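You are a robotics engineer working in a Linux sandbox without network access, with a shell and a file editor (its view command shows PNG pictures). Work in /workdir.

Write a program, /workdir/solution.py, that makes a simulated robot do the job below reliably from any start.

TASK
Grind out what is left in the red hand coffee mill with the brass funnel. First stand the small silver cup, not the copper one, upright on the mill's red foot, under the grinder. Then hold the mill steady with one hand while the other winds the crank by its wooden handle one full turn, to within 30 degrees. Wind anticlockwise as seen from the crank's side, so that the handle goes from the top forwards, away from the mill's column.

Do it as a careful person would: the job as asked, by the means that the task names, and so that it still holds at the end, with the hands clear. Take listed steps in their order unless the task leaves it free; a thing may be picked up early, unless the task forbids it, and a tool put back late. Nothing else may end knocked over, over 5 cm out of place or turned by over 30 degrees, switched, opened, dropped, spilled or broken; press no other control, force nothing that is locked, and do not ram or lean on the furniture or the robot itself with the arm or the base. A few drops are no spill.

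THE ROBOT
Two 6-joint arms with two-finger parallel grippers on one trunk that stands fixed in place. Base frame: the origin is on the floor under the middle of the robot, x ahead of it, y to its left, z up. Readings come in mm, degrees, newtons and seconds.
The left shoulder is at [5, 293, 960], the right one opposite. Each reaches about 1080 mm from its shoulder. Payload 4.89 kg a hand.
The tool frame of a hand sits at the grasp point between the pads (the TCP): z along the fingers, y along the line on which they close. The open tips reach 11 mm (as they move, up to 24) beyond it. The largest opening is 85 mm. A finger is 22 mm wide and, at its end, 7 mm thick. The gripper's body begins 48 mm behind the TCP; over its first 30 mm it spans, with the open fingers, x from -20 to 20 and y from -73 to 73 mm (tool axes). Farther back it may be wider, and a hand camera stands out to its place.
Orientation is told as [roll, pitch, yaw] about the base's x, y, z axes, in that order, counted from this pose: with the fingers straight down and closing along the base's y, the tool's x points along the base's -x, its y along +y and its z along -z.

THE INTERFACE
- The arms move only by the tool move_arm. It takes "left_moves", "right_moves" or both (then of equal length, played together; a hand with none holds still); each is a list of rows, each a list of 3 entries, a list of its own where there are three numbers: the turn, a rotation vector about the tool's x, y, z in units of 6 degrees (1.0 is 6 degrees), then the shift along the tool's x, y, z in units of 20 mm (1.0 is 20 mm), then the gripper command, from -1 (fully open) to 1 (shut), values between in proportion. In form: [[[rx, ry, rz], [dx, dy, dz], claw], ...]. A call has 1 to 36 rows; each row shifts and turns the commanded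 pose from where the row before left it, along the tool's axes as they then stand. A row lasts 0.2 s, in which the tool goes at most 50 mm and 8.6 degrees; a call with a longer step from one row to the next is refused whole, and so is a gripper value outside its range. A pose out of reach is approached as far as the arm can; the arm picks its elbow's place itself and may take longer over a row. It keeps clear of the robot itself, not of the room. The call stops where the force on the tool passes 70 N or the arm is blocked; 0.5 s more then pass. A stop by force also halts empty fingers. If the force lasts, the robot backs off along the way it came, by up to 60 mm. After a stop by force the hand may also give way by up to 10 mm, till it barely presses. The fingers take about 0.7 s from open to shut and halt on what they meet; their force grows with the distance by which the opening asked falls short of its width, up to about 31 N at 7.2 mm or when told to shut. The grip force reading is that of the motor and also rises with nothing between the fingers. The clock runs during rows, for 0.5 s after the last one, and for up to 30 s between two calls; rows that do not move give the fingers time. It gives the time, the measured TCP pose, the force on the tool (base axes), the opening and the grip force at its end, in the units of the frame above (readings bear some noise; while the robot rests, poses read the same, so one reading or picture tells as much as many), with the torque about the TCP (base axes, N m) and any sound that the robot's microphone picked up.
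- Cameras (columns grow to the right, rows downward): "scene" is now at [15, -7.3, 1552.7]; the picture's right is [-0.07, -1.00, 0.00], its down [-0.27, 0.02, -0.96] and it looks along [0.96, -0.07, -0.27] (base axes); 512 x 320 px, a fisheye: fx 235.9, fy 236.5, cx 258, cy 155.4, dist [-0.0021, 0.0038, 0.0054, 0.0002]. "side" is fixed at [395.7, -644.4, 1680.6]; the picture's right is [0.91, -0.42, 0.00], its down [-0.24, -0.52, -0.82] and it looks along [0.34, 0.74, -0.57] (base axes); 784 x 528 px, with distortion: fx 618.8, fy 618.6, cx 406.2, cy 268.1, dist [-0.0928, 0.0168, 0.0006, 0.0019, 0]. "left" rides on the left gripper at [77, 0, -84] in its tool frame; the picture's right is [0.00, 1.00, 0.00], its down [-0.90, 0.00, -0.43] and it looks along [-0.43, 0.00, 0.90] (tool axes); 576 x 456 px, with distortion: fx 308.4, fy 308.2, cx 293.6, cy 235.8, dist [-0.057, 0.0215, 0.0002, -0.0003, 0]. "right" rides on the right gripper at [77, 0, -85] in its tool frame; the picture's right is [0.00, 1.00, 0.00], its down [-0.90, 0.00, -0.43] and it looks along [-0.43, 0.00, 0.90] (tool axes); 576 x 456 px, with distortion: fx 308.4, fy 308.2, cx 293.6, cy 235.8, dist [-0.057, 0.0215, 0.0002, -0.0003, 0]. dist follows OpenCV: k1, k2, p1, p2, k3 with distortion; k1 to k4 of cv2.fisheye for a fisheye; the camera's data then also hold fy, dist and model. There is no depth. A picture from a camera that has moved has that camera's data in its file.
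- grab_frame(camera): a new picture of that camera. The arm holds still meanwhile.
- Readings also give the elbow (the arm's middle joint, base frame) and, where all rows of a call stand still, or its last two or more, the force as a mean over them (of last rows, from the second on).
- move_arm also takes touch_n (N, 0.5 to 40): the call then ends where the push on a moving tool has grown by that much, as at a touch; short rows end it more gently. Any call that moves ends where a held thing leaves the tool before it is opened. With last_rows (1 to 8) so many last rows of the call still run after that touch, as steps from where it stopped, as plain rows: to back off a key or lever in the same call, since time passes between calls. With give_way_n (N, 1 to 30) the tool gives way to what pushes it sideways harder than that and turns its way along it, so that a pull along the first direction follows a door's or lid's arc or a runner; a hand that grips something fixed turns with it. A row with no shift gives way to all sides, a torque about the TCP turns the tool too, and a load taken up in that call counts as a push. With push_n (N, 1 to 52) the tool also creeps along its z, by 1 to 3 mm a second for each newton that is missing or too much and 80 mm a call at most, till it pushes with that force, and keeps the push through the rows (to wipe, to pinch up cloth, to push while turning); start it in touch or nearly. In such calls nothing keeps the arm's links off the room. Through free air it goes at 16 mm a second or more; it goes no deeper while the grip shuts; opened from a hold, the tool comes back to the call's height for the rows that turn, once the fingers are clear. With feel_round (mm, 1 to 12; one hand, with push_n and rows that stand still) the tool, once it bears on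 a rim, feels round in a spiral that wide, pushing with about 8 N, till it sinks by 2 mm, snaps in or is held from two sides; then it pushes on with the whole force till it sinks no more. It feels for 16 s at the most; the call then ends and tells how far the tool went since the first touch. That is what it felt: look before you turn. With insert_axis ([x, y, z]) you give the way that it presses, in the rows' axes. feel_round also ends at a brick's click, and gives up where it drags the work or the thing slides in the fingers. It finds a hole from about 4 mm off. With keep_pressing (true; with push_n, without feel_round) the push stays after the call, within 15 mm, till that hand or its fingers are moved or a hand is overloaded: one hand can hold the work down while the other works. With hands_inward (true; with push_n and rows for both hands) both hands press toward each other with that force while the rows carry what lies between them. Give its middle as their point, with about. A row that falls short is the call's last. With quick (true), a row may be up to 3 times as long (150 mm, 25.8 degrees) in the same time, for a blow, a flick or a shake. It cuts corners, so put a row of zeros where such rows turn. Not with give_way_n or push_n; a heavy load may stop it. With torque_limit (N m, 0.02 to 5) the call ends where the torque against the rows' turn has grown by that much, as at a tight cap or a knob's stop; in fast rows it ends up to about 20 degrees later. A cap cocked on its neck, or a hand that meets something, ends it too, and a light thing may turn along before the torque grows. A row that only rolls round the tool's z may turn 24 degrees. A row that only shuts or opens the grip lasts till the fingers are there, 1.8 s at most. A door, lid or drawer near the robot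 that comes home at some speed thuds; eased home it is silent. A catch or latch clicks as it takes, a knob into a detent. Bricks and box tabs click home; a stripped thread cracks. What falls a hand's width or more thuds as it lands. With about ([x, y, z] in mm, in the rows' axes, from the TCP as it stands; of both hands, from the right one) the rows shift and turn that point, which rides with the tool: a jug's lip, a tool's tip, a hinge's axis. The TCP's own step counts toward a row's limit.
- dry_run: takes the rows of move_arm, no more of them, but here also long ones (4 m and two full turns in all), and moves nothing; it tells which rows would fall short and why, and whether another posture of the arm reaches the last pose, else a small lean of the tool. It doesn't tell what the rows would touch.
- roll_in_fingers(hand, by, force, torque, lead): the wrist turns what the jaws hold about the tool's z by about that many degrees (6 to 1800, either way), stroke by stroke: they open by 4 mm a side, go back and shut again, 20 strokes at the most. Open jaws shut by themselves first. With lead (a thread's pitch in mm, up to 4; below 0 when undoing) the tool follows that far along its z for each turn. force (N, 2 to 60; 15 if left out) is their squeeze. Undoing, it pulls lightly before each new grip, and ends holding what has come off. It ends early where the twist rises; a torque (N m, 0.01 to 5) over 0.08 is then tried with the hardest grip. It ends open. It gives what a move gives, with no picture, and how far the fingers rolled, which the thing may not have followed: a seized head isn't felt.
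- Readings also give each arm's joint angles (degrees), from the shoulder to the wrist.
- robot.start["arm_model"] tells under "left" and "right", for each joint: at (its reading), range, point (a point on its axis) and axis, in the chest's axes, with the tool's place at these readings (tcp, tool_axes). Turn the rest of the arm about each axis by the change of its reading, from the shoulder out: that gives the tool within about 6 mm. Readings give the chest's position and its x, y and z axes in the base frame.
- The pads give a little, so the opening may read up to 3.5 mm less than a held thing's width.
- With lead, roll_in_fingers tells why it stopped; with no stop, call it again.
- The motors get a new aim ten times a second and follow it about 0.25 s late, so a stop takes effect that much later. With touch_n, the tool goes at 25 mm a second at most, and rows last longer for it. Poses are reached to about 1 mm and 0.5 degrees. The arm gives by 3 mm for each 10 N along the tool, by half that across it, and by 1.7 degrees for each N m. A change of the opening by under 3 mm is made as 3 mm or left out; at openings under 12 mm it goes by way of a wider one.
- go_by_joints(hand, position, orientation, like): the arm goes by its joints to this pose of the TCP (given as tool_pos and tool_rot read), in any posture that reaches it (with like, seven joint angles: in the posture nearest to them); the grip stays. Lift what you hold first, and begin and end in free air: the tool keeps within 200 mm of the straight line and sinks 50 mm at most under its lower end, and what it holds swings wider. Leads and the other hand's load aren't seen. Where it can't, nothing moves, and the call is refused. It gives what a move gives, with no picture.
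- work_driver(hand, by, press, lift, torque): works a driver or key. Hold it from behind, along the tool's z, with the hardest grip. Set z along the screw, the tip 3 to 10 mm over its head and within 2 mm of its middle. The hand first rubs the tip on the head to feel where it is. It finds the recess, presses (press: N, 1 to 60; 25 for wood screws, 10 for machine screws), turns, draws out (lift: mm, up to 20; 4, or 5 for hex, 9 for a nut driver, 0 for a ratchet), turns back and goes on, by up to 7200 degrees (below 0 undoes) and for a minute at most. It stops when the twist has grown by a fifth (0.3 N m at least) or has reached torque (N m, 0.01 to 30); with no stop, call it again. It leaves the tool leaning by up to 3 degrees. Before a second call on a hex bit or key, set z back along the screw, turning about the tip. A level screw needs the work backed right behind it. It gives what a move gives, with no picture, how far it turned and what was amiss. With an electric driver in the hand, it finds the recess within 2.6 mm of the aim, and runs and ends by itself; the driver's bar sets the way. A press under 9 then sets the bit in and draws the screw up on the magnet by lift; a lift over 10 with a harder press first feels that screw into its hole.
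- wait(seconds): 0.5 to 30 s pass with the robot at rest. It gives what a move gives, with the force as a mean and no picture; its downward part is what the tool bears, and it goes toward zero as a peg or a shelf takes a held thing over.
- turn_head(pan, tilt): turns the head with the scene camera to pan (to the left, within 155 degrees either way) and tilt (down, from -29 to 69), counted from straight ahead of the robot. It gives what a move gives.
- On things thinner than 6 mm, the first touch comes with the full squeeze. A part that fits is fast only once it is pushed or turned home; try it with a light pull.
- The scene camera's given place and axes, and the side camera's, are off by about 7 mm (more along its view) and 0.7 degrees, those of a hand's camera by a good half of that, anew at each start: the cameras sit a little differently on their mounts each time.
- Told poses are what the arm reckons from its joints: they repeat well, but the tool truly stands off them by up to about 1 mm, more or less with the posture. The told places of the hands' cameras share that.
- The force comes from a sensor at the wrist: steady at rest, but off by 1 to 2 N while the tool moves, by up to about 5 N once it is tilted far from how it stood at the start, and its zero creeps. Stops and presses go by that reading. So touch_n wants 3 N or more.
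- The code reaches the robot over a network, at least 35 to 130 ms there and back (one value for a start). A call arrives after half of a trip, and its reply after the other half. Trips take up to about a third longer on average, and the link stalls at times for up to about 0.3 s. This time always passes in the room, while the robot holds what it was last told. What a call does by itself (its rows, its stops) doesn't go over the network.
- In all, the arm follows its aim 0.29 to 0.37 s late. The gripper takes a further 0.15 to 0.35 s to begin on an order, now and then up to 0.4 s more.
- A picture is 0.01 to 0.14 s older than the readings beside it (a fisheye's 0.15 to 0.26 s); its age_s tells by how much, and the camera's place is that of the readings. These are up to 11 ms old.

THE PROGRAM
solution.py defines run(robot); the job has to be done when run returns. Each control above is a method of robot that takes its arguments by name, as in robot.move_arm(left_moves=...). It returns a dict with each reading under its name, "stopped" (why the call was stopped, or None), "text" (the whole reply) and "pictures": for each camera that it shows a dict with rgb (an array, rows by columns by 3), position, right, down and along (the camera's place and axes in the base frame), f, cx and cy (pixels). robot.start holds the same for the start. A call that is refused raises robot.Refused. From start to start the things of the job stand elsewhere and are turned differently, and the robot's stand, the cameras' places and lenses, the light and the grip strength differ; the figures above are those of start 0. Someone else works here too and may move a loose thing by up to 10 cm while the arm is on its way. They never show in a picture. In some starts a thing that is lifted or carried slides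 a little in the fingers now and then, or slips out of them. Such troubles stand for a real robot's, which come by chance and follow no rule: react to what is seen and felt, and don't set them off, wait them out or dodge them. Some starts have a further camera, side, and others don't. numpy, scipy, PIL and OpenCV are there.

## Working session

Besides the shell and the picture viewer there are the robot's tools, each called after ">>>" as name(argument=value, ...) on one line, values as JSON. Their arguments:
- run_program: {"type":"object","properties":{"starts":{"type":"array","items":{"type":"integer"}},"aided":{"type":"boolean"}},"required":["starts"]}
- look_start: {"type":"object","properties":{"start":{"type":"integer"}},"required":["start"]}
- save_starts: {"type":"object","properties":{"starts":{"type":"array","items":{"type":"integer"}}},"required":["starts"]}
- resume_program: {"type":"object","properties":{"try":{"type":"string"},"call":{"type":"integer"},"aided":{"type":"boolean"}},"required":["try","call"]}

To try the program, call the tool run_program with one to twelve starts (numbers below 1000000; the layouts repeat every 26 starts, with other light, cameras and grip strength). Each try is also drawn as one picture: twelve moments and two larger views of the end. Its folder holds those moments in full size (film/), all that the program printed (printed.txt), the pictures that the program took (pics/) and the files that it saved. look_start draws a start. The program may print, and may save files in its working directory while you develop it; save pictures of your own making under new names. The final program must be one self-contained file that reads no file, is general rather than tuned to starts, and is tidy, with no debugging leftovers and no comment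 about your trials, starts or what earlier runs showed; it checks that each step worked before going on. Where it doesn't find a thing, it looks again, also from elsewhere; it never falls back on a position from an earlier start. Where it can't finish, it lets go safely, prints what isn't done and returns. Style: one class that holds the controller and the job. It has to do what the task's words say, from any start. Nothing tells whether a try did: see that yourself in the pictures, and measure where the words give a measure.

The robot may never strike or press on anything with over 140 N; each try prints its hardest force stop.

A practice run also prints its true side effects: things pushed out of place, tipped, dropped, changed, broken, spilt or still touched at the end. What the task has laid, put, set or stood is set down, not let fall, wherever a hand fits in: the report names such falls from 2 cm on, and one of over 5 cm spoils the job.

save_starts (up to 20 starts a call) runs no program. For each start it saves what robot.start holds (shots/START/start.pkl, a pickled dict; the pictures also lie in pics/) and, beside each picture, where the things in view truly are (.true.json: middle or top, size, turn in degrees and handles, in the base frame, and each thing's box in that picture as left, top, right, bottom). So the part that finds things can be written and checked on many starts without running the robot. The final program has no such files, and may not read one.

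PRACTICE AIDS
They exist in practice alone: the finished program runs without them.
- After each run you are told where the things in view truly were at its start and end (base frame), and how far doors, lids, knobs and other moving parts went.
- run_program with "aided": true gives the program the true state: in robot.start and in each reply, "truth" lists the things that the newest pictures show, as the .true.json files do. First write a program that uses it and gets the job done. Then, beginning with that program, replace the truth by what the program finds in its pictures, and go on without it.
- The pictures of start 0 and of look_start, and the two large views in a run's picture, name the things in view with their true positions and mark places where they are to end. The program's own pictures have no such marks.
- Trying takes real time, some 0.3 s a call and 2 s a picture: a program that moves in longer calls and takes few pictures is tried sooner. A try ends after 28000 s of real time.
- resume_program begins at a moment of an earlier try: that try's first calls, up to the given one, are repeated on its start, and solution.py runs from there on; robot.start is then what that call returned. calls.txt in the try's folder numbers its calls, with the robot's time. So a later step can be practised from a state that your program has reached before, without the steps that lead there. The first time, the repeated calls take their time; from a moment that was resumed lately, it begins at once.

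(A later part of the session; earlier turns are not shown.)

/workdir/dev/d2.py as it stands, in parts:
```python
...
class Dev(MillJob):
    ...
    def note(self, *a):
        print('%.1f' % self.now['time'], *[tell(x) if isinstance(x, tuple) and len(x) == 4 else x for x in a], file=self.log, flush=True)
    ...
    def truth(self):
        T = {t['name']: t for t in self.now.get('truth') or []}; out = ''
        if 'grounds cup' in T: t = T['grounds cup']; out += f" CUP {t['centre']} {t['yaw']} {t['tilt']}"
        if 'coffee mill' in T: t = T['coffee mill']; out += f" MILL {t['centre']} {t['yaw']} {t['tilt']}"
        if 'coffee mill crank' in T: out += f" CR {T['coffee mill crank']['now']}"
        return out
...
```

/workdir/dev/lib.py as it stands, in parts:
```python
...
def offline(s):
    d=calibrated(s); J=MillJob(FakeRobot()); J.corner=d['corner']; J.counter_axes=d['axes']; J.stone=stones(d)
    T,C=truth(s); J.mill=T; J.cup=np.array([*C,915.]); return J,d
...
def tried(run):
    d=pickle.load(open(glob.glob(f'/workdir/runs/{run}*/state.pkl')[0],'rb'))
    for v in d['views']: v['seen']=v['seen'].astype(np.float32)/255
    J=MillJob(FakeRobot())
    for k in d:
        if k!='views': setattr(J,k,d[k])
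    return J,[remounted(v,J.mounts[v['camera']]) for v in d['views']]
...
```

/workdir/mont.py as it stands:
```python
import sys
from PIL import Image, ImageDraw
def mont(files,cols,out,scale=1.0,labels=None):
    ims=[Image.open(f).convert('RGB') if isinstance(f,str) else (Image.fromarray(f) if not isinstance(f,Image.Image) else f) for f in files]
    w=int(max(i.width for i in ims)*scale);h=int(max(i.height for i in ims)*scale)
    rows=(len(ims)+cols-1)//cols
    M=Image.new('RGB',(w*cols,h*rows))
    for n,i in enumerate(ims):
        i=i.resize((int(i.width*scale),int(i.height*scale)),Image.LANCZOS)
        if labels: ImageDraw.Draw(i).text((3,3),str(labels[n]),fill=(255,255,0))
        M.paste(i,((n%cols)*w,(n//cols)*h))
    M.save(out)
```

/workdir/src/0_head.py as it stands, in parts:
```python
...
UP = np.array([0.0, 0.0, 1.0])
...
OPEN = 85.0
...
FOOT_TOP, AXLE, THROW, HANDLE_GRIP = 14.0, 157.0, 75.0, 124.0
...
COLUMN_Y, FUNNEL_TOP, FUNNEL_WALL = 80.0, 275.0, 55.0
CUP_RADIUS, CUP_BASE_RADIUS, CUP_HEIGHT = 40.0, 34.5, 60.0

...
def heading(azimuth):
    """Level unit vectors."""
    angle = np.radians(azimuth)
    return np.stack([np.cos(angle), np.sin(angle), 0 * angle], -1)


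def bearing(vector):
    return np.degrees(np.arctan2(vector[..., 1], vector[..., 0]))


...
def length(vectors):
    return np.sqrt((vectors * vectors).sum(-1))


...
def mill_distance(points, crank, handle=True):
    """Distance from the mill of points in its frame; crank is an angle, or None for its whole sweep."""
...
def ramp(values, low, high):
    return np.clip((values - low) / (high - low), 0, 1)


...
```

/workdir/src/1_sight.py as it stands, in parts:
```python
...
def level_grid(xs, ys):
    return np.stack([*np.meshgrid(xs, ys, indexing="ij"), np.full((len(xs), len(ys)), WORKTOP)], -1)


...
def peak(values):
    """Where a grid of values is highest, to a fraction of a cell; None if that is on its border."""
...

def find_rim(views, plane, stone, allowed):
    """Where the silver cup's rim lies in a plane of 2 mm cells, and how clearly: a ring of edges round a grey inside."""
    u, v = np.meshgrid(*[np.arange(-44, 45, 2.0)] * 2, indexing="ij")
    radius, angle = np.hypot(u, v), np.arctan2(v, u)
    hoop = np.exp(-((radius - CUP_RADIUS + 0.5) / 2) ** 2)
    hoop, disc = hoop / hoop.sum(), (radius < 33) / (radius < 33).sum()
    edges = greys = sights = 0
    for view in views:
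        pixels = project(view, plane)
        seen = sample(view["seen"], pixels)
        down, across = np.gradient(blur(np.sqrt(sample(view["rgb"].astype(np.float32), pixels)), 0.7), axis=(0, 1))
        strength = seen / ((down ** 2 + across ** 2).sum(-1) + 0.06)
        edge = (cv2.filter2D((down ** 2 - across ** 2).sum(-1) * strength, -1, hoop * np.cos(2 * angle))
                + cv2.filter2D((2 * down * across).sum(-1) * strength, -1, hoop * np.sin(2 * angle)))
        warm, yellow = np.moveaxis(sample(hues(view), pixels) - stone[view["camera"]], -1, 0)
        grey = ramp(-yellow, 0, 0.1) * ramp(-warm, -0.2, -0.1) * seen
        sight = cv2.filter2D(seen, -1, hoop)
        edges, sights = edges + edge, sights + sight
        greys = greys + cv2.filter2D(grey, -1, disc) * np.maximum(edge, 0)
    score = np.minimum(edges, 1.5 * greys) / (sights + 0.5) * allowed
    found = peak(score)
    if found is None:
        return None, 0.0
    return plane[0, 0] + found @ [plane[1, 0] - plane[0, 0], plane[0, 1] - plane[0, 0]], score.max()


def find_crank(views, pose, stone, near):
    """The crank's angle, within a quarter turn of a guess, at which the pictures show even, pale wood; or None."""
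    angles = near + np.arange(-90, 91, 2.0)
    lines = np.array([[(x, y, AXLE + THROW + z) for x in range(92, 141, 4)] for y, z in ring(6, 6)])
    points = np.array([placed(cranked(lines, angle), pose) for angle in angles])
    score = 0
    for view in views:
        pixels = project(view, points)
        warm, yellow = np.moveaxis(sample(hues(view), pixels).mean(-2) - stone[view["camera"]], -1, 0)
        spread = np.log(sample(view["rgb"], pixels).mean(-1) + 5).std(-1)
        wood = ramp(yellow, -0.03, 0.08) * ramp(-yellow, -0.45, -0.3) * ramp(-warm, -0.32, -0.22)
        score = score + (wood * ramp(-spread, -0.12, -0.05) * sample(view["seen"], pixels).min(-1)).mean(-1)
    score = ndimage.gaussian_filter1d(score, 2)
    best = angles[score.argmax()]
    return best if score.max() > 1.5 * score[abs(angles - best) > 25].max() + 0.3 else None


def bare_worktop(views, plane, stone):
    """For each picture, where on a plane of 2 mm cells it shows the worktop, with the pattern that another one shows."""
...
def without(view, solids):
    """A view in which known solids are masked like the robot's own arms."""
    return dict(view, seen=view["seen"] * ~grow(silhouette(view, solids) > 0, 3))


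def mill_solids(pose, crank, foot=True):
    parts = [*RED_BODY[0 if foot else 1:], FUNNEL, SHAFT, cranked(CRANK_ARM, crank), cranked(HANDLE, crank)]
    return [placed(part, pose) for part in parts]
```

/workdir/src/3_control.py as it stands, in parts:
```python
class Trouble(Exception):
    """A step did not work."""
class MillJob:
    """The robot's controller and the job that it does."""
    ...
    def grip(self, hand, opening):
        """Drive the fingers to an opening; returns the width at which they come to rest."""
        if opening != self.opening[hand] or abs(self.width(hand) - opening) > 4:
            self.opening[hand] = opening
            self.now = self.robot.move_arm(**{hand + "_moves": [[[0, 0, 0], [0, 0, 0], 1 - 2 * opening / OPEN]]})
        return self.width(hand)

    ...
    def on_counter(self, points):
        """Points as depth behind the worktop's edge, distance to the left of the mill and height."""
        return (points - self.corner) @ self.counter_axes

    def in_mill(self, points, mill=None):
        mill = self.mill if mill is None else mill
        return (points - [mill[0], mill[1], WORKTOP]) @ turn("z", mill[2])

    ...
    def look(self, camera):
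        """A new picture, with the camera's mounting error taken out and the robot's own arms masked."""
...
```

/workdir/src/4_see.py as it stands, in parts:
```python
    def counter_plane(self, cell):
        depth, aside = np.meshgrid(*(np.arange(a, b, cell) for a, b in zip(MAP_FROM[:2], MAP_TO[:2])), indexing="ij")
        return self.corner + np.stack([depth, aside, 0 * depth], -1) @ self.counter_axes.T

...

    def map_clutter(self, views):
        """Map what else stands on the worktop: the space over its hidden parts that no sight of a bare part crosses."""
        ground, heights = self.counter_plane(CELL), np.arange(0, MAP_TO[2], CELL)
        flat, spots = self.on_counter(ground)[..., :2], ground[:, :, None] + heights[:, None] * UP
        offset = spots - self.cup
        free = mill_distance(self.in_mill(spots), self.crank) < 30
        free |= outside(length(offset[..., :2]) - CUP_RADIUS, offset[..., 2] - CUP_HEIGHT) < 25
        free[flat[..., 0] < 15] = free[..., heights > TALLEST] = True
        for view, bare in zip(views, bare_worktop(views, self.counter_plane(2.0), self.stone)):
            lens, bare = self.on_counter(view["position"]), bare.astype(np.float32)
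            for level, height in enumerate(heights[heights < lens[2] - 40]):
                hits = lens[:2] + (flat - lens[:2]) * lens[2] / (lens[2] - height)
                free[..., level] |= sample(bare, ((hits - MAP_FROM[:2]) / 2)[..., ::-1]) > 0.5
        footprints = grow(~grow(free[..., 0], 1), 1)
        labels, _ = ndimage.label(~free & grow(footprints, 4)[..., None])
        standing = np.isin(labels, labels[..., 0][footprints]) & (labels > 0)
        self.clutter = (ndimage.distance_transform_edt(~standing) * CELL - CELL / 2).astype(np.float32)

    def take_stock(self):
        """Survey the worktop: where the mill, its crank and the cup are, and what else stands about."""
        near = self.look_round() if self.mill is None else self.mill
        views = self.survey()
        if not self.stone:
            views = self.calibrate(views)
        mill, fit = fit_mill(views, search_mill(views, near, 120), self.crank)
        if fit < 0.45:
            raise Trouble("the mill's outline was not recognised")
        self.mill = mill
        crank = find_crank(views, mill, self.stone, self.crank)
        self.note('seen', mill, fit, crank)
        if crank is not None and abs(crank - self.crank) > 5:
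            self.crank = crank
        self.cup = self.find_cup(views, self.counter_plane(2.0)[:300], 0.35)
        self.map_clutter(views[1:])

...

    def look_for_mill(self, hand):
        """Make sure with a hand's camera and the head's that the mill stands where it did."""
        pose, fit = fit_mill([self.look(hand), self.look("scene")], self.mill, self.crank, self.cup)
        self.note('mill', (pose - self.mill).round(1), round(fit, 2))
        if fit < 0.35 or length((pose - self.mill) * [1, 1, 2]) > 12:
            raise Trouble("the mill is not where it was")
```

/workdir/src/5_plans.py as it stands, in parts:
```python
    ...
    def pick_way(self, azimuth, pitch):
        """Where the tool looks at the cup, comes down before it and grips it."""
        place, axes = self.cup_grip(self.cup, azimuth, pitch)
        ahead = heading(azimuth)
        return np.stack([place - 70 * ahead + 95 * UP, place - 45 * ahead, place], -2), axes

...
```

>>> run_program(starts=[0,2,13,15,20,25])

```text
start 0: the program ran to its end; ended at 209 s after 104 calls; force stops 0; side effects: none; picture: runs/017_start0/film.png
truly, at the start (base frame, mm): grounds cup middle [642.0, 358.0, 945.0], turned 96.0 degrees; coffee mill foot top [728.0, -98.0, 929.0], turned -91.0 degrees; coffee mill middle [735.0, -98.0, 1053.0], turned -91.0 degrees; coffee mill crank middle [726.0, -198.0, 1129.0], turned to -0.0 degrees (shut 0.0, open 360.0)
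truly, at the end (base frame, mm): grounds cup middle [731.0, -99.0, 959.0], turned 66.0 degrees; coffee mill foot top [728.0, -98.0, 929.0], turned -91.0 degrees; coffee mill middle [735.0, -98.0, 1053.0], turned -91.0 degrees; coffee mill crank middle [726.0, -198.0, 1129.0], turned to 0.0 degrees (shut 0.0, open 360.0); water pitcher middle [675.0, -417.0, 1010.0], turned -90.0 degrees
truly, parts that move: coffee mill crank turns from 0 (shut) to 360 (open) degrees: -0 at the start, -0 to -0 on the way, 0 at the end; brewer lid turns from 0 (shut) to 95 (open) degrees: -0 at the start, -0 to -0 on the way, -0 at the end; fizz button slides from 0 (shut) to 2 (open) mm: -0 at the start, -0 to -0 on the way, -0 at the end; soda maker head slides from 0 (shut) to 41 (open) mm: 0.7 at the start, 0.7 to 0.7 on the way, 0.7 at the end; ice maker lid turns from 0 (shut) to 92 (open) degrees: -0 at the start, -0 to -0 on the way, -0 at the end; ice maker power button slides from 0 (shut) to 2 (open) mm: -0 at the start, -0 to -0 on the way, -0 at the end; frother button slides from 0 (shut) to 2 (open) mm: -0 at the start, -0 to -0 on the way, -0 at the end; pod cabinet drawer slides from 0 (shut) to 420 (open) mm: 0 at the start, 0 to 0 on the way, 0 at the end
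no hand can push the cup under the grinder
no hand can bring the cup to the mill
no hand can bring the cup to the mill
Not done: the silver cup does not stand under the grinder; the crank has not been wound one full turn

start 2: the program ran to its end; ended at 291 s after 150 calls; force stops 0; side effects: none; picture: runs/017_start2/film.png
truly, at the start (base frame, mm): grounds cup middle [852.0, 253.0, 945.0], turned -171.0 degrees; coffee mill foot top [832.0, 5.0, 929.0], turned 167.0 degrees; coffee mill middle [830.0, -3.0, 1053.0], turned 167.0 degrees; coffee mill crank middle [735.0, 27.0, 1129.0], turned to -0.0 degrees (shut 0.0, open 360.0)
truly, at the end (base frame, mm): grounds cup middle [833.0, 2.0, 959.0], turned 168.0 degrees; coffee mill foot top [832.0, 5.0, 929.0], turned 167.0 degrees; coffee mill middle [830.0, -3.0, 1053.0], turned 167.0 degrees; coffee mill crank middle [735.0, 27.0, 1129.0], turned to 359.4 degrees (shut 0.0, open 360.0)
truly, parts that move: coffee mill crank turns from 0 (shut) to 360 (open) degrees: -0 at the start, -0 to 359.4 on the way, 359.4 at the end; brewer lid turns from 0 (shut) to 95 (open) degrees: -0 at the start, -0 to -0 on the way, -0 at the end; microwave time dial turns from 0 (shut) to 330 (open) degrees: -0 at the start, -0 to -0 on the way, -0 at the end; brew button slides from 0 (shut) to 2 (open) mm: -0 at the start, -0 to -0 on the way, -0 at the end; fizz button slides from 0 (shut) to 2 (open) mm: -0 at the start, -0 to -0 on the way, -0 at the end; soda maker head slides from 0 (shut) to 41 (open) mm: 0.7 at the start, 0.7 to 0.7 on the way, 0.7 at the end; frother button slides from 0 (shut) to 2 (open) mm: -0 at the start, -0 to -0 on the way, -0 at the end; pod cabinet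 drawer slides from 0 (shut) to 420 (open) mm: 0 at the start, 0 to 0 on the way, 0 at the end
no hand can bring the cup to the mill
no hand can bring the cup to the mill
Not done: the silver cup does not stand under the grinder

start 13: the program ran to its end; ended at 324 s after 163 calls; force stops 0; side effects: none; picture: runs/017_start13/film.png
truly, at the start (base frame, mm): grounds cup middle [799.0, 233.0, 945.0], turned -46.0 degrees; coffee mill foot top [830.0, -68.0, 929.0], turned -123.0 degrees; coffee mill middle [836.0, -72.0, 1053.0], turned -123.0 degrees; coffee mill crank middle [776.0, -152.0, 1129.0], turned to -0.0 degrees (shut 0.0, open 360.0)
truly, at the end (base frame, mm): grounds cup middle [834.0, -70.0, 959.0], turned -54.0 degrees; coffee mill foot top [830.0, -69.0, 929.0], turned -122.0 degrees; coffee mill middle [836.0, -73.0, 1053.0], turned -122.0 degrees; coffee mill crank middle [777.0, -153.0, 1129.0], turned to 359.5 degrees (shut 0.0, open 360.0)
truly, parts that move: coffee mill crank turns from 0 (shut) to 360 (open) degrees: -0 at the start, -2.1 to 359.5 on the way, 359.5 at the end; brewer lid turns from 0 (shut) to 95 (open) degrees: -0 at the start, -0 to -0 on the way, -0 at the end; fizz button slides from 0 (shut) to 2 (open) mm: -0 at the start, -0 to -0 on the way, -0 at the end; soda maker head slides from 0 (shut) to 41 (open) mm: 0.7 at the start, 0.7 to 0.7 on the way, 0.7 at the end; ice maker lid turns from 0 (shut) to 92 (open) degrees: -0 at the start, -0 to -0 on the way, -0 at the end; ice maker power button slides from 0 (shut) to 2 (open) mm: -0 at the start, -0 to -0 on the way, -0 at the end; frother button slides from 0 (shut) to 2 (open) mm: -0 at the start, -0 to -0 on the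 way, -0 at the end; pod cabinet drawer slides from 0 (shut) to 420 (open) mm: 0 at the start, 0 to 0 on the way, 0 at the end
the cup is not where it was

start 15: the program ran to its end; ended at 238 s after 109 calls; force stops 0; side effects: none; picture: runs/017_start15/film.png
truly, at the start (base frame, mm): grounds cup middle [762.0, 603.0, 945.0], turned 31.0 degrees; coffee mill foot top [770.0, 349.0, 929.0], turned -118.0 degrees; coffee mill middle [777.0, 345.0, 1053.0], turned -118.0 degrees; coffee mill crank middle [723.0, 261.0, 1129.0], turned to -0.0 degrees (shut 0.0, open 360.0)
truly, at the end (base frame, mm): grounds cup middle [771.0, 348.0, 959.0], turned 32.0 degrees; coffee mill foot top [770.0, 349.0, 929.0], turned -118.0 degrees; coffee mill middle [777.0, 345.0, 1053.0], turned -118.0 degrees; coffee mill crank middle [723.0, 261.0, 1129.0], turned to -0.0 degrees (shut 0.0, open 360.0); carbonating bottle middle [835.0, 130.0, 1045.0], turned -90.0 degrees; soda maker middle [885.0, 130.0, 1105.0], turned -90.0 degrees; water pitcher middle [675.0, -17.0, 1010.0], turned -90.0 degrees; soda maker head middle [845.0, 132.0, 1226.0], slid to 0.7 (shut 0.0, open 41.0); fizz button middle [835.0, 130.0, 1254.0], slid to -0.0 (shut 0.0, open 2.0); ice maker power button middle [764.0, -108.0, 1019.0], slid to -0.0 (shut 0.0, open 2.0); ice maker lid middle [861.0, -106.0, 1170.0], turned to -0.0 degrees (shut 0.0, open 92.0); ice maker middle [920.0, -161.0, 1046.0], turned -90.0 degrees; tea cabinet top drawer middle [826.0, 400.0, 778.0], slid to 0.0 (shut 0.0, open 420.0); soda cabinet drawer middle [826.0, -95.0, 778.0], slid to 0.0 (shut 0.0, open 420.0); juice glass middle [680.0, -210.0, 963.0], turned -180.0 degrees
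truly, parts that move: coffee mill crank turns from 0 (shut) to 360 (open) degrees: -0 at the start, -0 to -0 on the way, -0 at the end; brewer lid turns from 0 (shut) to 95 (open) degrees: -0 at the start, -0 to -0 on the way, -0 at the end; fizz button slides from 0 (shut) to 2 (open) mm: -0 at the start, -0 to -0 on the way, -0 at the end; soda maker head slides from 0 (shut) to 41 (open) mm: 0.7 at the start, 0.7 to 0.7 on the way, 0.7 at the end; ice maker lid turns from 0 (shut) to 92 (open) degrees: -0 at the start, -0 to -0 on the way, -0 at the end; ice maker power button slides from 0 (shut) to 2 (open) mm: -0 at the start, -0 to -0 on the way, -0 at the end; frother button slides from 0 (shut) to 2 (open) mm: -0 at the start, -0 to -0 on the way, -0 at the end; tea cabinet top drawer slides from 0 (shut) to 420 (open) mm: 0 at the start, 0 to 0 on the way, 0 at the end
the hands cannot reach the mill and its crank together
the cup is not where it was
the cup is not where it was
Not done: the silver cup does not stand under the grinder; the crank has not been wound one full turn

start 20: the program ran to its end; ended at 267 s after 142 calls; force stops 0; side effects: none; picture: runs/017_start20/film.png
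truly, at the start (base frame, mm): grounds cup middle [715.0, 279.0, 945.0], turned -53.0 degrees; coffee mill foot top [880.0, -13.0, 929.0], turned -119.0 degrees; coffee mill middle [887.0, -17.0, 1053.0], turned -119.0 degrees; coffee mill crank middle [832.0, -100.0, 1129.0], turned to -0.0 degrees (shut 0.0, open 360.0)
truly, at the end (base frame, mm): grounds cup middle [883.0, -16.0, 959.0], turned -52.0 degrees; coffee mill foot top [880.0, -14.0, 929.0], turned -118.0 degrees; coffee mill middle [887.0, -18.0, 1053.0], turned -118.0 degrees; coffee mill crank middle [834.0, -102.0, 1129.0], turned to 358.7 degrees (shut 0.0, open 360.0)
truly, parts that move: coffee mill crank turns from 0 (shut) to 360 (open) degrees: -0 at the start, -1 to 358.7 on the way, 358.7 at the end; brewer lid turns from 0 (shut) to 95 (open) degrees: -0 at the start, -0 to -0 on the way, -0 at the end; fizz button slides from 0 (shut) to 2 (open) mm: -0 at the start, -0 to -0 on the way, -0 at the end; soda maker head slides from 0 (shut) to 41 (open) mm: 0.7 at the start, 0.7 to 0.7 on the way, 0.7 at the end; ice maker lid turns from 0 (shut) to 92 (open) degrees: -0 at the start, -0 to -0 on the way, -0 at the end; frother button slides from 0 (shut) to 2 (open) mm: -0 at the start, -0 to -0 on the way, -0 at the end; pod cabinet drawer slides from 0 (shut) to 420 (open) mm: 0 at the start, 0 to 0 on the way, 0 at the end; tea cabinet top drawer slides from 0 (shut) to 420 (open) mm: 0 at the start, 0 to 0 on the way, 0 at the end

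start 25: the program ran to its end; ended at 337 s after 164 calls; force stops 0; side effects: none; picture: runs/017_start25/film.png
truly, at the start (base frame, mm): grounds cup middle [752.0, 178.0, 945.0], turned -72.0 degrees; coffee mill foot top [782.0, -208.0, 929.0], turned 118.0 degrees; coffee mill middle [775.0, -212.0, 1053.0], turned 118.0 degrees; coffee mill crank middle [735.0, -121.0, 1129.0], turned to -0.0 degrees (shut 0.0, open 360.0)
truly, at the end (base frame, mm): grounds cup middle [783.0, -210.0, 959.0], turned -122.0 degrees; coffee mill foot top [781.0, -209.0, 929.0], turned 118.0 degrees; coffee mill middle [774.0, -212.0, 1053.0], turned 118.0 degrees; coffee mill crank middle [735.0, -121.0, 1129.0], turned to 361.0 degrees (shut 0.0, open 360.0)
truly, parts that move: coffee mill crank turns from 0 (shut) to 360 (open) degrees: -0 at the start, -0.1 to 361 on the way, 361 at the end; brewer lid turns from 0 (shut) to 95 (open) degrees: -0 at the start, -0 to -0 on the way, -0 at the end; fizz button slides from 0 (shut) to 2 (open) mm: -0 at the start, -0 to -0 on the way, -0 at the end; soda maker head slides from 0 (shut) to 41 (open) mm: 0.7 at the start, 0.7 to 0.7 on the way, 0.7 at the end; ice maker lid turns from 0 (shut) to 92 (open) degrees: -0 at the start, -0 to -0 on the way, -0 at the end; ice maker power button slides from 0 (shut) to 2 (open) mm: -0 at the start, -0 to -0 on the way, -0 at the end; frother button slides from 0 (shut) to 2 (open) mm: -0 at the start, -0 to -0 on the way, -0 at the end; pod cabinet drawer slides from 0 (shut) to 420 (open) mm: 0 at the start, 0 to 0 on the way, 0 at the end
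no hand can bring the cup to the mill
no hand can bring the cup to the mill
Not done: the silver cup does not stand under the grinder
```

```bash
cd /workdir; cat > dev/sum.sh <<'E'
for d in runs/$1*; do echo "== $d"; grep -v '^[0-9.]*  \|look\|> ' $d/log.txt | sed -E 's/np.float(32|64)//g; s/array//g; s/ +/ /g' | cut -c1-${2:-170}; done
E
sh dev/sum.sh 017
```

```text
== runs/017_start0
55.4 seen [ 728.4 -100. 269.2] 0.7853200883002207 2.0
55.4 cup [(0.57, ([641.8, 356.1, 975. ])), (0.02, ([647. , -84.9, 989. ]))]
55.4 stock [ 728.4 -100. 269.2] [641.8 356.1 915. ] 0.0 [ 614. -100.7 915. ] 0.30394827798343105
55.4 ('left', 45.0, (10.0), (-10.0), ([673.3, -90.3, 929. ]))
69.3 cup [(0.38, ([649.5, 357.6, 975. ]))]
97.3 cup [(0.36, ([ 716.8, -210.2, 975. ])), (0.36, ([672.5, -94.3, 989. ]))]
111.8 cup [(0.31, ([ 717.7, -216.9, 975. ])), (0.31, ([ 739.8, -101.6, 989. ]))]
111.8 TROUBLE no hand can push the cup under the grinder
160.5 seen [728.5 -99.9 268.9] 0.7387592487194081 2.0
160.5 cup [(0.45, ([ 818.9, -269. , 975. ])), (0.44, ([ 729.2, -100.6, 989. ]))]
160.5 stock [728.5 -99.9 268.9] [ 818.9 -269. 915. ] 0.0 [ 614. -100.7 915. ] 0.30394827798343105
160.5 TROUBLE no hand can bring the cup to the mill
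208.6 seen [728.6 -99.9 269. ] 0.7410154021677124 2.0
208.6 cup [(0.46, ([ 819.1, -269.2, 975. ])), (0.45, ([729.2, -99. , 989. ]))]
208.6 stock [728.6 -99.9 269. ] [ 819.1 -269.2 915. ] 0.0 [ 614. -100.7 915. ] 0.30394827798343105
208.6 TROUBLE no hand can bring the cup to the mill
208.6 end
== runs/017_start13
55.8 seen [831.7 -69.5 237.2] 0.829465731246627 2.0
55.8 cup [(0.63, ([799.2, 231.1, 975. ])), (0.02, ([ 867.2, -173. , 989. ]))]
55.8 stock [831.7 -69.5 237.2] [799.2 231.1 915. ] 0.0 [718. -70.5 915. ] 0.23635830927382176
55.8 ('left', 45.0, (-20.0), (-20.0), ([779.1, -50.3, 929. ]))
70.3 cup [(0.44, ([803.6, 231.5, 975. ]))]
97.6 cup [(0.33, ([ 817.8, -179.9, 975. ])), (0.41, ([782.5, -53.3, 989. ]))]
110.8 cup [(0.37, ([ 824.5, -187. , 975. ])), (0.36, ([840.4, -72.7, 989. ]))]
110.8 TROUBLE the cup is not where it was
158.6 seen [831.8 -69.5 237.5] 0.80878414568827 2.0
158.6 cup [(0.48, ([ 918.8, -267. , 975. ])), (0.51, ([832.8, -72. , 989. ]))]
158.6 stock [831.8 -69.5 237.5] [832.8 -72. 929. ] 0.0 [718. -70.5 915. ] 0.23635830927382176
158.6 115 left hold [-35. -43. 272.] az135 p55 w6 | * 0-75(psi-180 b-15) 75-135(psi60 b-30) 135-195(psi15 b-30) 195-255(psi0 b-60) 255-315(psi-45 b-60) 315-360(psi-90 b-6
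173.4 mill [-1. 0.7 -0. ] 0.94
190.2 mill [-0.3 3.6 -1. ] 0.76
324.1 seen [831.9 -70. 237.8] 0.8143413007226237 361.3082759874143
324.1 cup [(0.48, ([ 919.2, -266.6, 975. ])), (0.49, ([832.8, -72.5, 989. ]))]
324.1 stock [831.9 -70. 237.8] [832.8 -72.5 929. ] 359.3082759874143 [718. -70.5 915. ] 0.23635830927382176
324.1 end
== runs/017_start15
60.3 seen [770.5 349. 242.2] 0.8117839607201309 6.0
60.3 cup [(0.64, ([761.4, 602.2, 975. ])), (0.02, ([750.6, 282.2, 989. ]))]
60.3 stock [770.5 349. 242.2] [761.4 602.2 915. ] 6.0 [616. 351.5 915. ] -0.5560452195834636
60.3 ('left', 45.0, (-20.0), (-20.0), ([717.9, 368.1, 929. ]))
74.5 cup [(0.42, ([765. , 602.4, 975. ])), (0.0, None)]
100.5 cup [(0.23, ([746.1, 244.4, 975. ])), (0.42, ([718.1, 367.7, 989. ]))]
114.6 cup [(0.28, ([751.9, 240.1, 975. ])), (0.35, ([776.4, 345.8, 989. ]))]
114.6 TROUBLE the hands cannot reach the mill and its crank together
161.9 seen [770.5 348.9 242.1] 0.786449864498645 6.0
161.9 cup [(0.41, ([820.1, 132.3, 975. ])), (0.4, ([768.3, 347.8, 989. ]))]
161.9 stock [770.5 348.9 242.1] [820.1 132.3 915. ] 6.0 [616. 351.5 915. ] -0.5560452195834636
161.9 ('left', 36.0, (-20.0), (-20.0), ([717.9, 368. , 929. ]))
175.0 cup [(0.31, ([750.5, 159.2, 975. ])), (0.0, ([825.6, 288.6, 989. ]))]
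175.0 TROUBLE the cup is not where it was
225.8 seen [770.6 349. 242.1] 0.7892449755567627 6.0
225.8 cup [(0.41, ([820. , 132.5, 975. ])), (0.39, ([768.5, 347.8, 989. ]))]
225.8 stock [770.6 349. 242.1] [820. 132.5 915. ] 6.0 [616. 351.5 915. ] -0.5560452195834636
225.8 ('left', 36.0, (-20.0), (-20.0), ([718. , 368.2, 929. ]))
238.1 cup [(0.33, ([750.5, 159.1, 975. ])), (0.0, ([827. , 288.6, 989. ]))]
238.1 TROUBLE the cup is not where it was
238.1 end
== runs/017_start2
51.8 seen [832. 3.9 166.7] 0.7808870116156283 -2.0
51.8 cup [(0.57, ([850.8, 251.8, 975. ])), (0.03, ([744.9, -66.5, 989. ]))]
51.8 stock [832. 3.9 166.7] [850.8 251.8 915. ] 0.0 [714. 0. 915.] 0.0
51.8 ('left', 45.0, (-40.0), (-50.0), ([796. , 46.8, 929. ]))
66.7 cup [(0.47, ([852.4, 254. , 975. ])), (0.04, ([800.9, 97.1, 989. ]))]
89.9 cup [(0.14, ([650.2, 73.2, 975. ])), (0.44, ([800.9, 39.8, 989. ]))]
103.2 cup [(0.0, None), (0.39, ([837. , -2.1, 989. ]))]
103.2 83 right hold [-11. 54. 273.] az-165 p65 w6 | * 0-60(psi-150 b0) 60-180(psi-150 b30) 180-300(psi150 b30) 300-360(psi150 b0) *
119.3 mill [ 0.7 2.6 -0.3] 0.58
133.6 mill [ 7.6 -3.2 -2.8] 0.61
246.1 seen [832.2 3.9 166.6] 0.7293274531422271 359.1299719791237
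246.1 cup [(0.45, ([ 918.7, -360.6, 975. ])), (0.29, ([830.5, 2.1, 989. ]))]
246.1 stock [832.2 3.9 166.6] [ 918.7 -360.6 915. ] 359.1299719791237 [714. 0. 915.] 0.0
246.1 TROUBLE no hand can bring the cup to the mill
291.2 seen [832.4 3.8 166.6] 0.7364085667215815 359.1299719791237
291.2 cup [(0.41, ([ 918.1, -361.4, 975. ])), (0.29, ([830.7, 3. , 989. ]))]
291.2 stock [832.4 3.8 166.6] [ 918.1 -361.4 915. ] 359.1299719791237 [714. 0. 915.] 0.0
291.2 TROUBLE no hand can bring the cup to the mill
291.2 end
== runs/017_start20
54.7 seen [882.7 -13.5 241.1] 0.887308533916849 0.0
54.7 cup [(0.58, ([714.6, 279.7, 975. ])), (0.01, ([802.7, -52.7, 989. ]))]
54.7 stock [882.7 -13.5 241.1] [714.6 279.7 915. ] 0.0 [664. -18.9 915. ] -0.28732894152503846
54.7 ('left', 45.0, (0.0), (0.0), ([826.7, -13.5, 929. ]))
68.3 cup [(0.44, ([719.4, 280.4, 975. ]))]
94.0 cup [(0.06, ([985.5, 17.4, 975. ])), (0.49, ([827.2, -13.9, 989. ]))]
107.1 cup [(0.17, ([1038. , 16.4, 975. ])), (0.42, ([889. , -14.4, 989. ]))]
107.1 136 left hold [-55. -5. 272.] az90 p55 w6 | * 0-45(psi30 b75) 45-105(psi-30 b75) 105-150(psi-90 b75) 150-195(psi-135 b75) 195-240(psi-165 b75) 240-270(psi165 b75) 2
117.7 mill [-0.6 1. 1. ] 0.64
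129.4 mill [-1.3 2.2 -0.1] 0.73
267.0 seen [882.8 -14.1 241.8] 0.8555979643765903 361.10353557203257
267.0 cup [(0.37, ([ 872.9, -312.1, 975. ])), (0.62, ([882.1, -15.4, 989. ]))]
267.0 stock [882.8 -14.1 241.8] [882.1 -15.4 929. ] 359.10353557203257 [664. -18.9 915. ] -0.28732894152503846
267.0 end
== runs/017_start25
57.5 seen [ 782.4 -208.6 117.9] 0.8080124869927159 -2.0
57.5 cup [(0.5, ([751.4, 177.7, 975. ])), (0.01, ([ 782.3, -286.3, 989. ]))]
57.5 stock [ 782.4 -208.6 117.9] [751.4 177.7 915. ] 0.0 [ 612. -220.2 915. ] 0.05460409907714592
57.5 ('left', 36.0, (0.0), (-50.0), ([ 746.4, -165.7, 929. ]))
75.2 cup [(0.42, ([756.9, 177.5, 975. ]))]
101.6 cup [(0.22, ([ 655.9, -323.3, 975. ])), (0.31, ([ 746.7, -166.9, 989. ]))]
115.6 cup [(0.22, ([ 863.6, -273.9, 975. ])), (0.29, ([ 785. , -209.5, 989. ]))]
115.6 98 right hold [ 0. 83. 140.] az-90 p15 w60 | * 0-60(psi-105 b30) 60-135(psi-150 b45) 135-225(psi165 b45) 225-300(psi90 b30) 300-360(psi-15 b30) *
132.1 mill [-0.7 2.5 1.7] 0.57
149.2 mill [-3.4 1.4 -3.9] 0.67
276.9 seen [ 781.2 -209.2 117.8] 0.7782608695652173 359.43872965791434
276.9 cup [(0.4, ([ 821.5, -462.2, 975. ])), (0.29, ([ 780.9, -207.8, 989. ]))]
276.9 stock [ 781.2 -209.2 117.8] [ 821.5 -462.2 915. ] 359.43872965791434 [ 612. -220.2 915. ] 0.05460409907714592
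276.9 TROUBLE no hand can bring the cup to the mill
336.7 seen [ 781.2 -209.3 117.8] 0.7775965198477434 359.43872965791434
336.7 cup [(0.4, ([ 821.7, -462.1, 975. ])), (0.3, ([ 781. , -207.9, 989. ]))]
336.7 stock [ 781.2 -209.3 117.8] [ 821.7 -462.1 915. ] 359.43872965791434 [ 612. -220.2 915. ] 0.05460409907714592
336.7 TROUBLE no hand can bring the cup to the mill
336.7 end
```

```bash
cd /workdir; cat > dev/t16.py <<'E'
exec(open('dev/lib.py').read())
END={0:(731,-99),2:(833,2),13:(834,-70),15:(771,348),20:(883,-16),25:(783,-210)}
for s in END:
    J,V=tried(f'017_start{s}/'); T,C=truth(s); J.mill=J.maps[0][3]; J.crank=0
    span=np.arange(-160,161,2.)
    for i,tru,fl in ((12,C,0),(14,END[s],14)):
        v=V[i]; o=''
        d=np.array([*tru,915])-v['position']; h=heading(bearing(d))
        for H in (60,61.5,63):
            pl=level_grid(tru[0]+span,tru[1]+span)+(fl+H)*UP
            dist=length((pl-[*tru,0])[...,:2])
            vv=without(v,mill_solids(J.mill,0)[2:])
            p,sc=find_rim([vv],pl,J.stone,dist<24); e=p[:2]-tru
            o+=f" H{H} {sc:.2f} rng {e@h[:2]:.1f} lat {np.cross(h,[*e,0])[2]:.1f} |"
        o+=' false %.2f %.2f'%(find_rim([vv],pl,J.stone,(dist>10)&(dist<60))[1],find_rim([vv],pl,J.stone,(dist>10)&(dist<125))[1])
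        print(s,i,o)
E
python dev/t16.py
```

```text
Traceback (most recent call last):
  File "/workdir/dev/t16.py", line 4, in <module>
    J,V=tried(f'017_start{s}/'); T,C=truth(s); J.mill=J.maps[0][3]; J.crank=0
        ~~~~~^^^^^^^^^^^^^^^^^^
  File "<string>", line 49, in tried
IndexError: list index out of range
```

```bash
cd /workdir; sed -i "s#/workdir/runs/{run}\*/state.pkl#/workdir/runs/{run}/state.pkl#" dev/lib.py; sed -i "s#_start{s}/'#_start{s}'#" dev/t16.py; python dev/t16.py
```

```text
0 12  H60 0.38 rng 7.3 lat -1.9 | H61.5 0.39 rng 3.3 lat -2.0 | H63 0.37 rng 0.2 lat -2.1 | false 0.22 0.23
0 14  H60 0.32 rng 8.5 lat -1.3 | H61.5 0.33 rng 3.9 lat -2.0 | H63 0.32 rng -5.0 lat -1.8 | false 0.21 0.28
2 12  H60 0.46 rng -1.2 lat 0.9 | H61.5 0.45 rng -5.2 lat 1.1 | H63 0.42 rng -8.6 lat 1.5 | false 0.34 0.34
2 14  H60 0.41 rng 5.6 lat 0.2 | H61.5 0.41 rng -3.5 lat 0.3 | H63 0.42 rng -8.4 lat -0.2 | false 0.34 0.34
13 12  H60 0.43 rng 5.0 lat 0.3 | H61.5 0.42 rng 1.6 lat -0.1 | H63 0.38 rng -0.6 lat 0.3 | false 0.19 0.21
13 14  H60 0.37 rng 6.9 lat -0.6 | H61.5 0.36 rng 2.0 lat -0.4 | H63 0.35 rng -6.9 lat -0.4 | false 0.27 0.33
15 12  H60 0.42 rng 3.1 lat 0.4 | H61.5 0.39 rng -2.1 lat 0.8 | H63 0.36 rng -5.7 lat 1.0 | false 0.19 0.19
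15 14  H60 0.35 rng 5.9 lat -0.4 | H61.5 0.36 rng 0.8 lat -0.1 | H63 0.35 rng -4.4 lat -0.1 | false 0.28 0.28
20 12  H60 0.45 rng 4.0 lat 1.1 | H61.5 0.44 rng -0.1 lat 1.4 | H63 0.41 rng -4.4 lat 1.6 | false 0.18 0.22
20 14  H60 0.43 rng 6.1 lat 1.2 | H61.5 0.42 rng 1.1 lat 1.4 | H63 0.40 rng -6.6 lat 0.1 | false 0.35 0.35
25 12  H60 0.42 rng 4.4 lat -0.3 | H61.5 0.44 rng -1.6 lat 0.2 | H63 0.42 rng -7.3 lat -0.4 | false 0.32 0.32
25 14  H60 0.30 rng 1.1 lat 2.0 | H61.5 0.32 rng -8.6 lat 1.7 | H63 0.33 rng -18.8 lat -0.3 | false 0.33 0.33
```

```bash
cd /workdir; python - <<'E'
p='/workdir/src/1_sight.py'; s=open(p).read()
s=s.replace('''def find_rim(views, plane, stone, allowed):
    """Where the silver cup's rim lies in a plane of 2 mm cells, and how clearly: a ring of edges round a grey inside."""''','''def rim_scores(views, plane, stone):
    """How like the middle of the silver cup's rim each point of a plane of 2 mm cells is: edges round a grey inside."""''')
a=s.index('    score = np.minimum(edges, 1.5 * greys)'); b=s.index('def find_crank')
s=s[:a]+'''    return np.minimum(edges, 1.5 * greys) / (sights + 0.5)


def best_point(plane, scores):
    """The point of a plane with the highest score."""
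    cell = peak(np.pad(scores, 1, constant_values=-1)) - 1
    return plane[0, 0] + cell @ [plane[1, 0] - plane[0, 0], plane[0, 1] - plane[0, 0]]


'''+s[b:]
open(p,'w').write(s)

p='/workdir/src/4_see.py'; s=open(p).read()
s=s.replace('def map_clutter(self, views):','def map_clutter(self, views, bares):')
s=s.replace('zip(views, bare_worktop(views, self.counter_plane(2.0), self.stone))','zip(views, bares)')
a=s.index('        self.cup = self.find_cup(views, self.counter_plane(2.0)[:300], 0.35)'); b=s.index('    def look_for_mill')
s=s[:a]+'''        bares = bare_worktop(views[1:], self.counter_plane(2.0), self.stone)
        self.cup = self.find_cup(views, np.any(bares, 0))
        self.map_clutter(views[1:], bares)

    def find_cup(self, views, bare):
        """Where the silver cup stands: on the mill's foot, or on the worktop with bare stone round it."""
        ground = self.counter_plane(2.0)
        views = [without(view, mill_solids(self.mill, self.crank)[2:]) for view in views]
        from_mill = mill_distance(self.in_mill(ground), None)
        plane = ground + (FOOT_TOP + RIM_HEIGHT) * UP
        scores = rim_scores(views, plane, self.stone) * (from_mill < -5)
        self.note('on foot', scores.max())
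        if scores.max() < 0.16:
            radius = length(np.stack(np.meshgrid(*[np.arange(-64, 65, 2.0)] * 2), -1))
            halo = (radius > 46) & (radius < 64)
            open_ground = bare | (self.on_counter(ground)[..., 0] < 25) | (from_mill < 10)
            alone = ramp(cv2.filter2D(open_ground.astype(np.float32), -1, halo / halo.sum()), 0.25, 0.6)
            plane = ground + RIM_HEIGHT * UP
            scores = rim_scores(views, plane, self.stone) * alone * (from_mill > 20)
            self.note('on worktop', scores.max(), scores[length(plane - best_point(plane, scores)) > 40].max())
            if scores.max() < 0.3:
                raise Trouble("the silver cup is not in sight")
        return best_point(plane, scores) - RIM_HEIGHT * UP

    def look_for_cup(self, hand):
        """Make sure with a hand's camera that the cup stands where it should, and correct its place sideways."""
        self.grip(hand, OPEN)
        view, span = self.look(hand), np.arange(-170, 171, 2.0)
        plane = level_grid(span, span) * [1, 1, 0] + self.cup + RIM_HEIGHT * UP
        scores, off = rim_scores([view], plane, self.stone), length((plane - self.cup)[..., :2])
        self.note('cup', scores[off < 16].max(), scores[off < 115].max(), best_point(plane, scores * (off < 16)) - self.cup)
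        if scores[off < 16].max() < max(0.2, 0.8 * scores[off < 115].max()):
            raise Trouble("the cup is not where it should be")
        across = heading(bearing(self.cup - view["position"]) + 90)
        self.cup = self.cup + (best_point(plane, scores * (off < 16)) - self.cup) @ across * across

'''+s[b:]
s=s.replace('abs(crank - self.crank) > 5','abs(crank - self.crank) > 8')
open(p,'w').write(s)
p='/workdir/src/0_head.py'; s=open(p).read()
s=s.replace('CUP_RADIUS, CUP_BASE_RADIUS, CUP_HEIGHT = 40.0, 34.5, 60.0','CUP_RADIUS, CUP_BASE_RADIUS, CUP_HEIGHT, RIM_HEIGHT = 40.0, 34.5, 60.0, 61.0')
open(p,'w').write(s)
p='/workdir/src/5_plans.py'; s=open(p).read()
s=s.replace('place - 70 * ahead + 95 * UP','place - 65 * ahead + 125 * UP')
open(p,'w').write(s)
E
cat >> dev/lib.py <<'E'
MillJob.note=lambda self,*a: print(*[round(float(x),2) if isinstance(x,(float,np.floating)) else x for x in a],end=' | ')
def surveys(V):
    """the surveys in a try's views"""
    out=[]
    for i,v in enumerate(V):
        if v['camera']=='scene' and len(V)>i+7 and all(w['camera']!='scene' for w in V[i+1:i+7]):
            cams=[w['camera'] for w in V[i+1:i+11]]; n=len(cams)
            for k in range(1,len(cams)):
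                if cams[k]=='scene' or (cams[k]=='left' and cams[k-1]=='right'): n=k; break
            out.append(V[i:i+1+n])
    return out
E
cat > dev/t17.py <<'E'
exec(open('dev/lib.py').read())
for s in range(26):
    J,d=offline(s); V=d['views']; C=J.cup; print(s,end=' ')
    c=J.find_cup(V,np.any(bare_worktop(V[1:],J.counter_plane(2.),J.stone),0)); print((c-C).round(1))
for s in (0,2,13,15,20,25):
    J,V=tried(f'017_start{s}'); J.crank=0; J.mill=J.maps[0][3]
    for S in surveys(V)[:2]:
        print(s,len(S),end=' ');  print(J.find_cup(S,np.any(bare_worktop(S[1:],J.counter_plane(2.),J.stone),0)).round(1))
E
python dev/t17.py
```

```text
0 on foot 0.02 | on worktop 0.5 0.32 | [-0.1 -0.5  0. ]
1 on foot 0.02 | on worktop 0.54 0.23 | [ 0.6 -1.1  0. ]
2 on foot 0.02 | on worktop 0.53 0.2 | [-1.6 -1.   0. ]
3 on foot 0.01 | on worktop 0.57 0.21 | [-0.6 -1.6  0. ]
4 on foot 0.0 | on worktop 0.57 0.18 | [-1.4  1.6  0. ]
5 on foot 0.01 | on worktop 0.49 0.23 | [-3.6  2.2  0. ]
6 on foot 0.02 | on worktop 0.51 0.21 | [ 0.7 -1.3  0. ]
7 on foot 0.01 | on worktop 0.58 0.2 | [-0.9 -1.1  0. ]
8 on foot 0.01 | on worktop 0.56 0.28 | [-0.3 -0.5  0. ]
9 on foot 0.02 | on worktop 0.5 0.2 | [-1.6 -0.4  0. ]
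10 on foot 0.01 | on worktop 0.51 0.24 | [-0.1  1.4  0. ]
11 on foot 0.03 | on worktop 0.55 0.24 | [-3.2 -2.7  0. ]
12 on foot 0.03 | on worktop 0.58 0.27 | [0.2 0.1 0. ]
13 on foot 0.02 | on worktop 0.59 0.26 | [ 0.  -2.1  0. ]
14 on foot 0.02 | on worktop 0.56 0.27 | [-2.1 -0.6  0. ]
15 on foot 0.01 | on worktop 0.65 0.19 | [-0.8 -1.7  0. ]
16 on foot 0.02 | on worktop 0.58 0.3 | [-3.  -0.6  0. ]
17 on foot 0.02 | on worktop 0.45 0.3 | [-0.4 -1.4  0. ]
18 on foot 0.02 | on worktop 0.59 0.24 | [-2.7 -0.4  0. ]
19 on foot 0.05 | on worktop 0.55 0.23 | [-0.  -1.4  0. ]
20 on foot 0.01 | on worktop 0.56 0.18 | [-0.2 -0.1  0. ]
21 on foot 0.01 | on worktop 0.51 0.34 | [-0.7 -1.7  0. ]
22 on foot 0.01 | on worktop 0.57 0.33 | [-0.5  0.3  0. ]
23 on foot 0.0 | on worktop 0.54 0.3 | [-0.3  0.7  0. ]
24 on foot 0.0 | on worktop 0.53 0.26 | [-2.2 -0.   0. ]
25 on foot 0.01 | on worktop 0.53 0.24 | [-1.1 -0.7  0. ]
0 11 on foot 0.02 | on worktop 0.57 0.31 | [641.6 356.  915. ]
0 11 on foot 0.43 | [ 730.1 -101.2  929. ]
2 11 on foot 0.02 | on worktop 0.56 0.25 | [850.6 251.8 915. ]
2 11 on foot 0.29 | [830.1   2.3 929. ]
13 11 on foot 0.02 | on worktop 0.62 0.26 | [799.  231.1 915. ]
13 11 on foot 0.49 | [832.6 -71.9 929. ]
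15 11 on foot 0.02 | on worktop 0.64 0.23 | [761.  602.2 915. ]
15 11 on foot 0.38 | [768.  347.1 929. ]
20 11 on foot 0.01 | on worktop 0.56 0.21 | [714.4 278.7 915. ]
20 11 on foot 0.58 | [882.2 -14.7 929. ]
25 11 on foot 0.01 | on worktop 0.5 0.23 | [751.  177.7 915. ]
25 11 on foot 0.28 | [ 780.4 -207.2  929. ]
```

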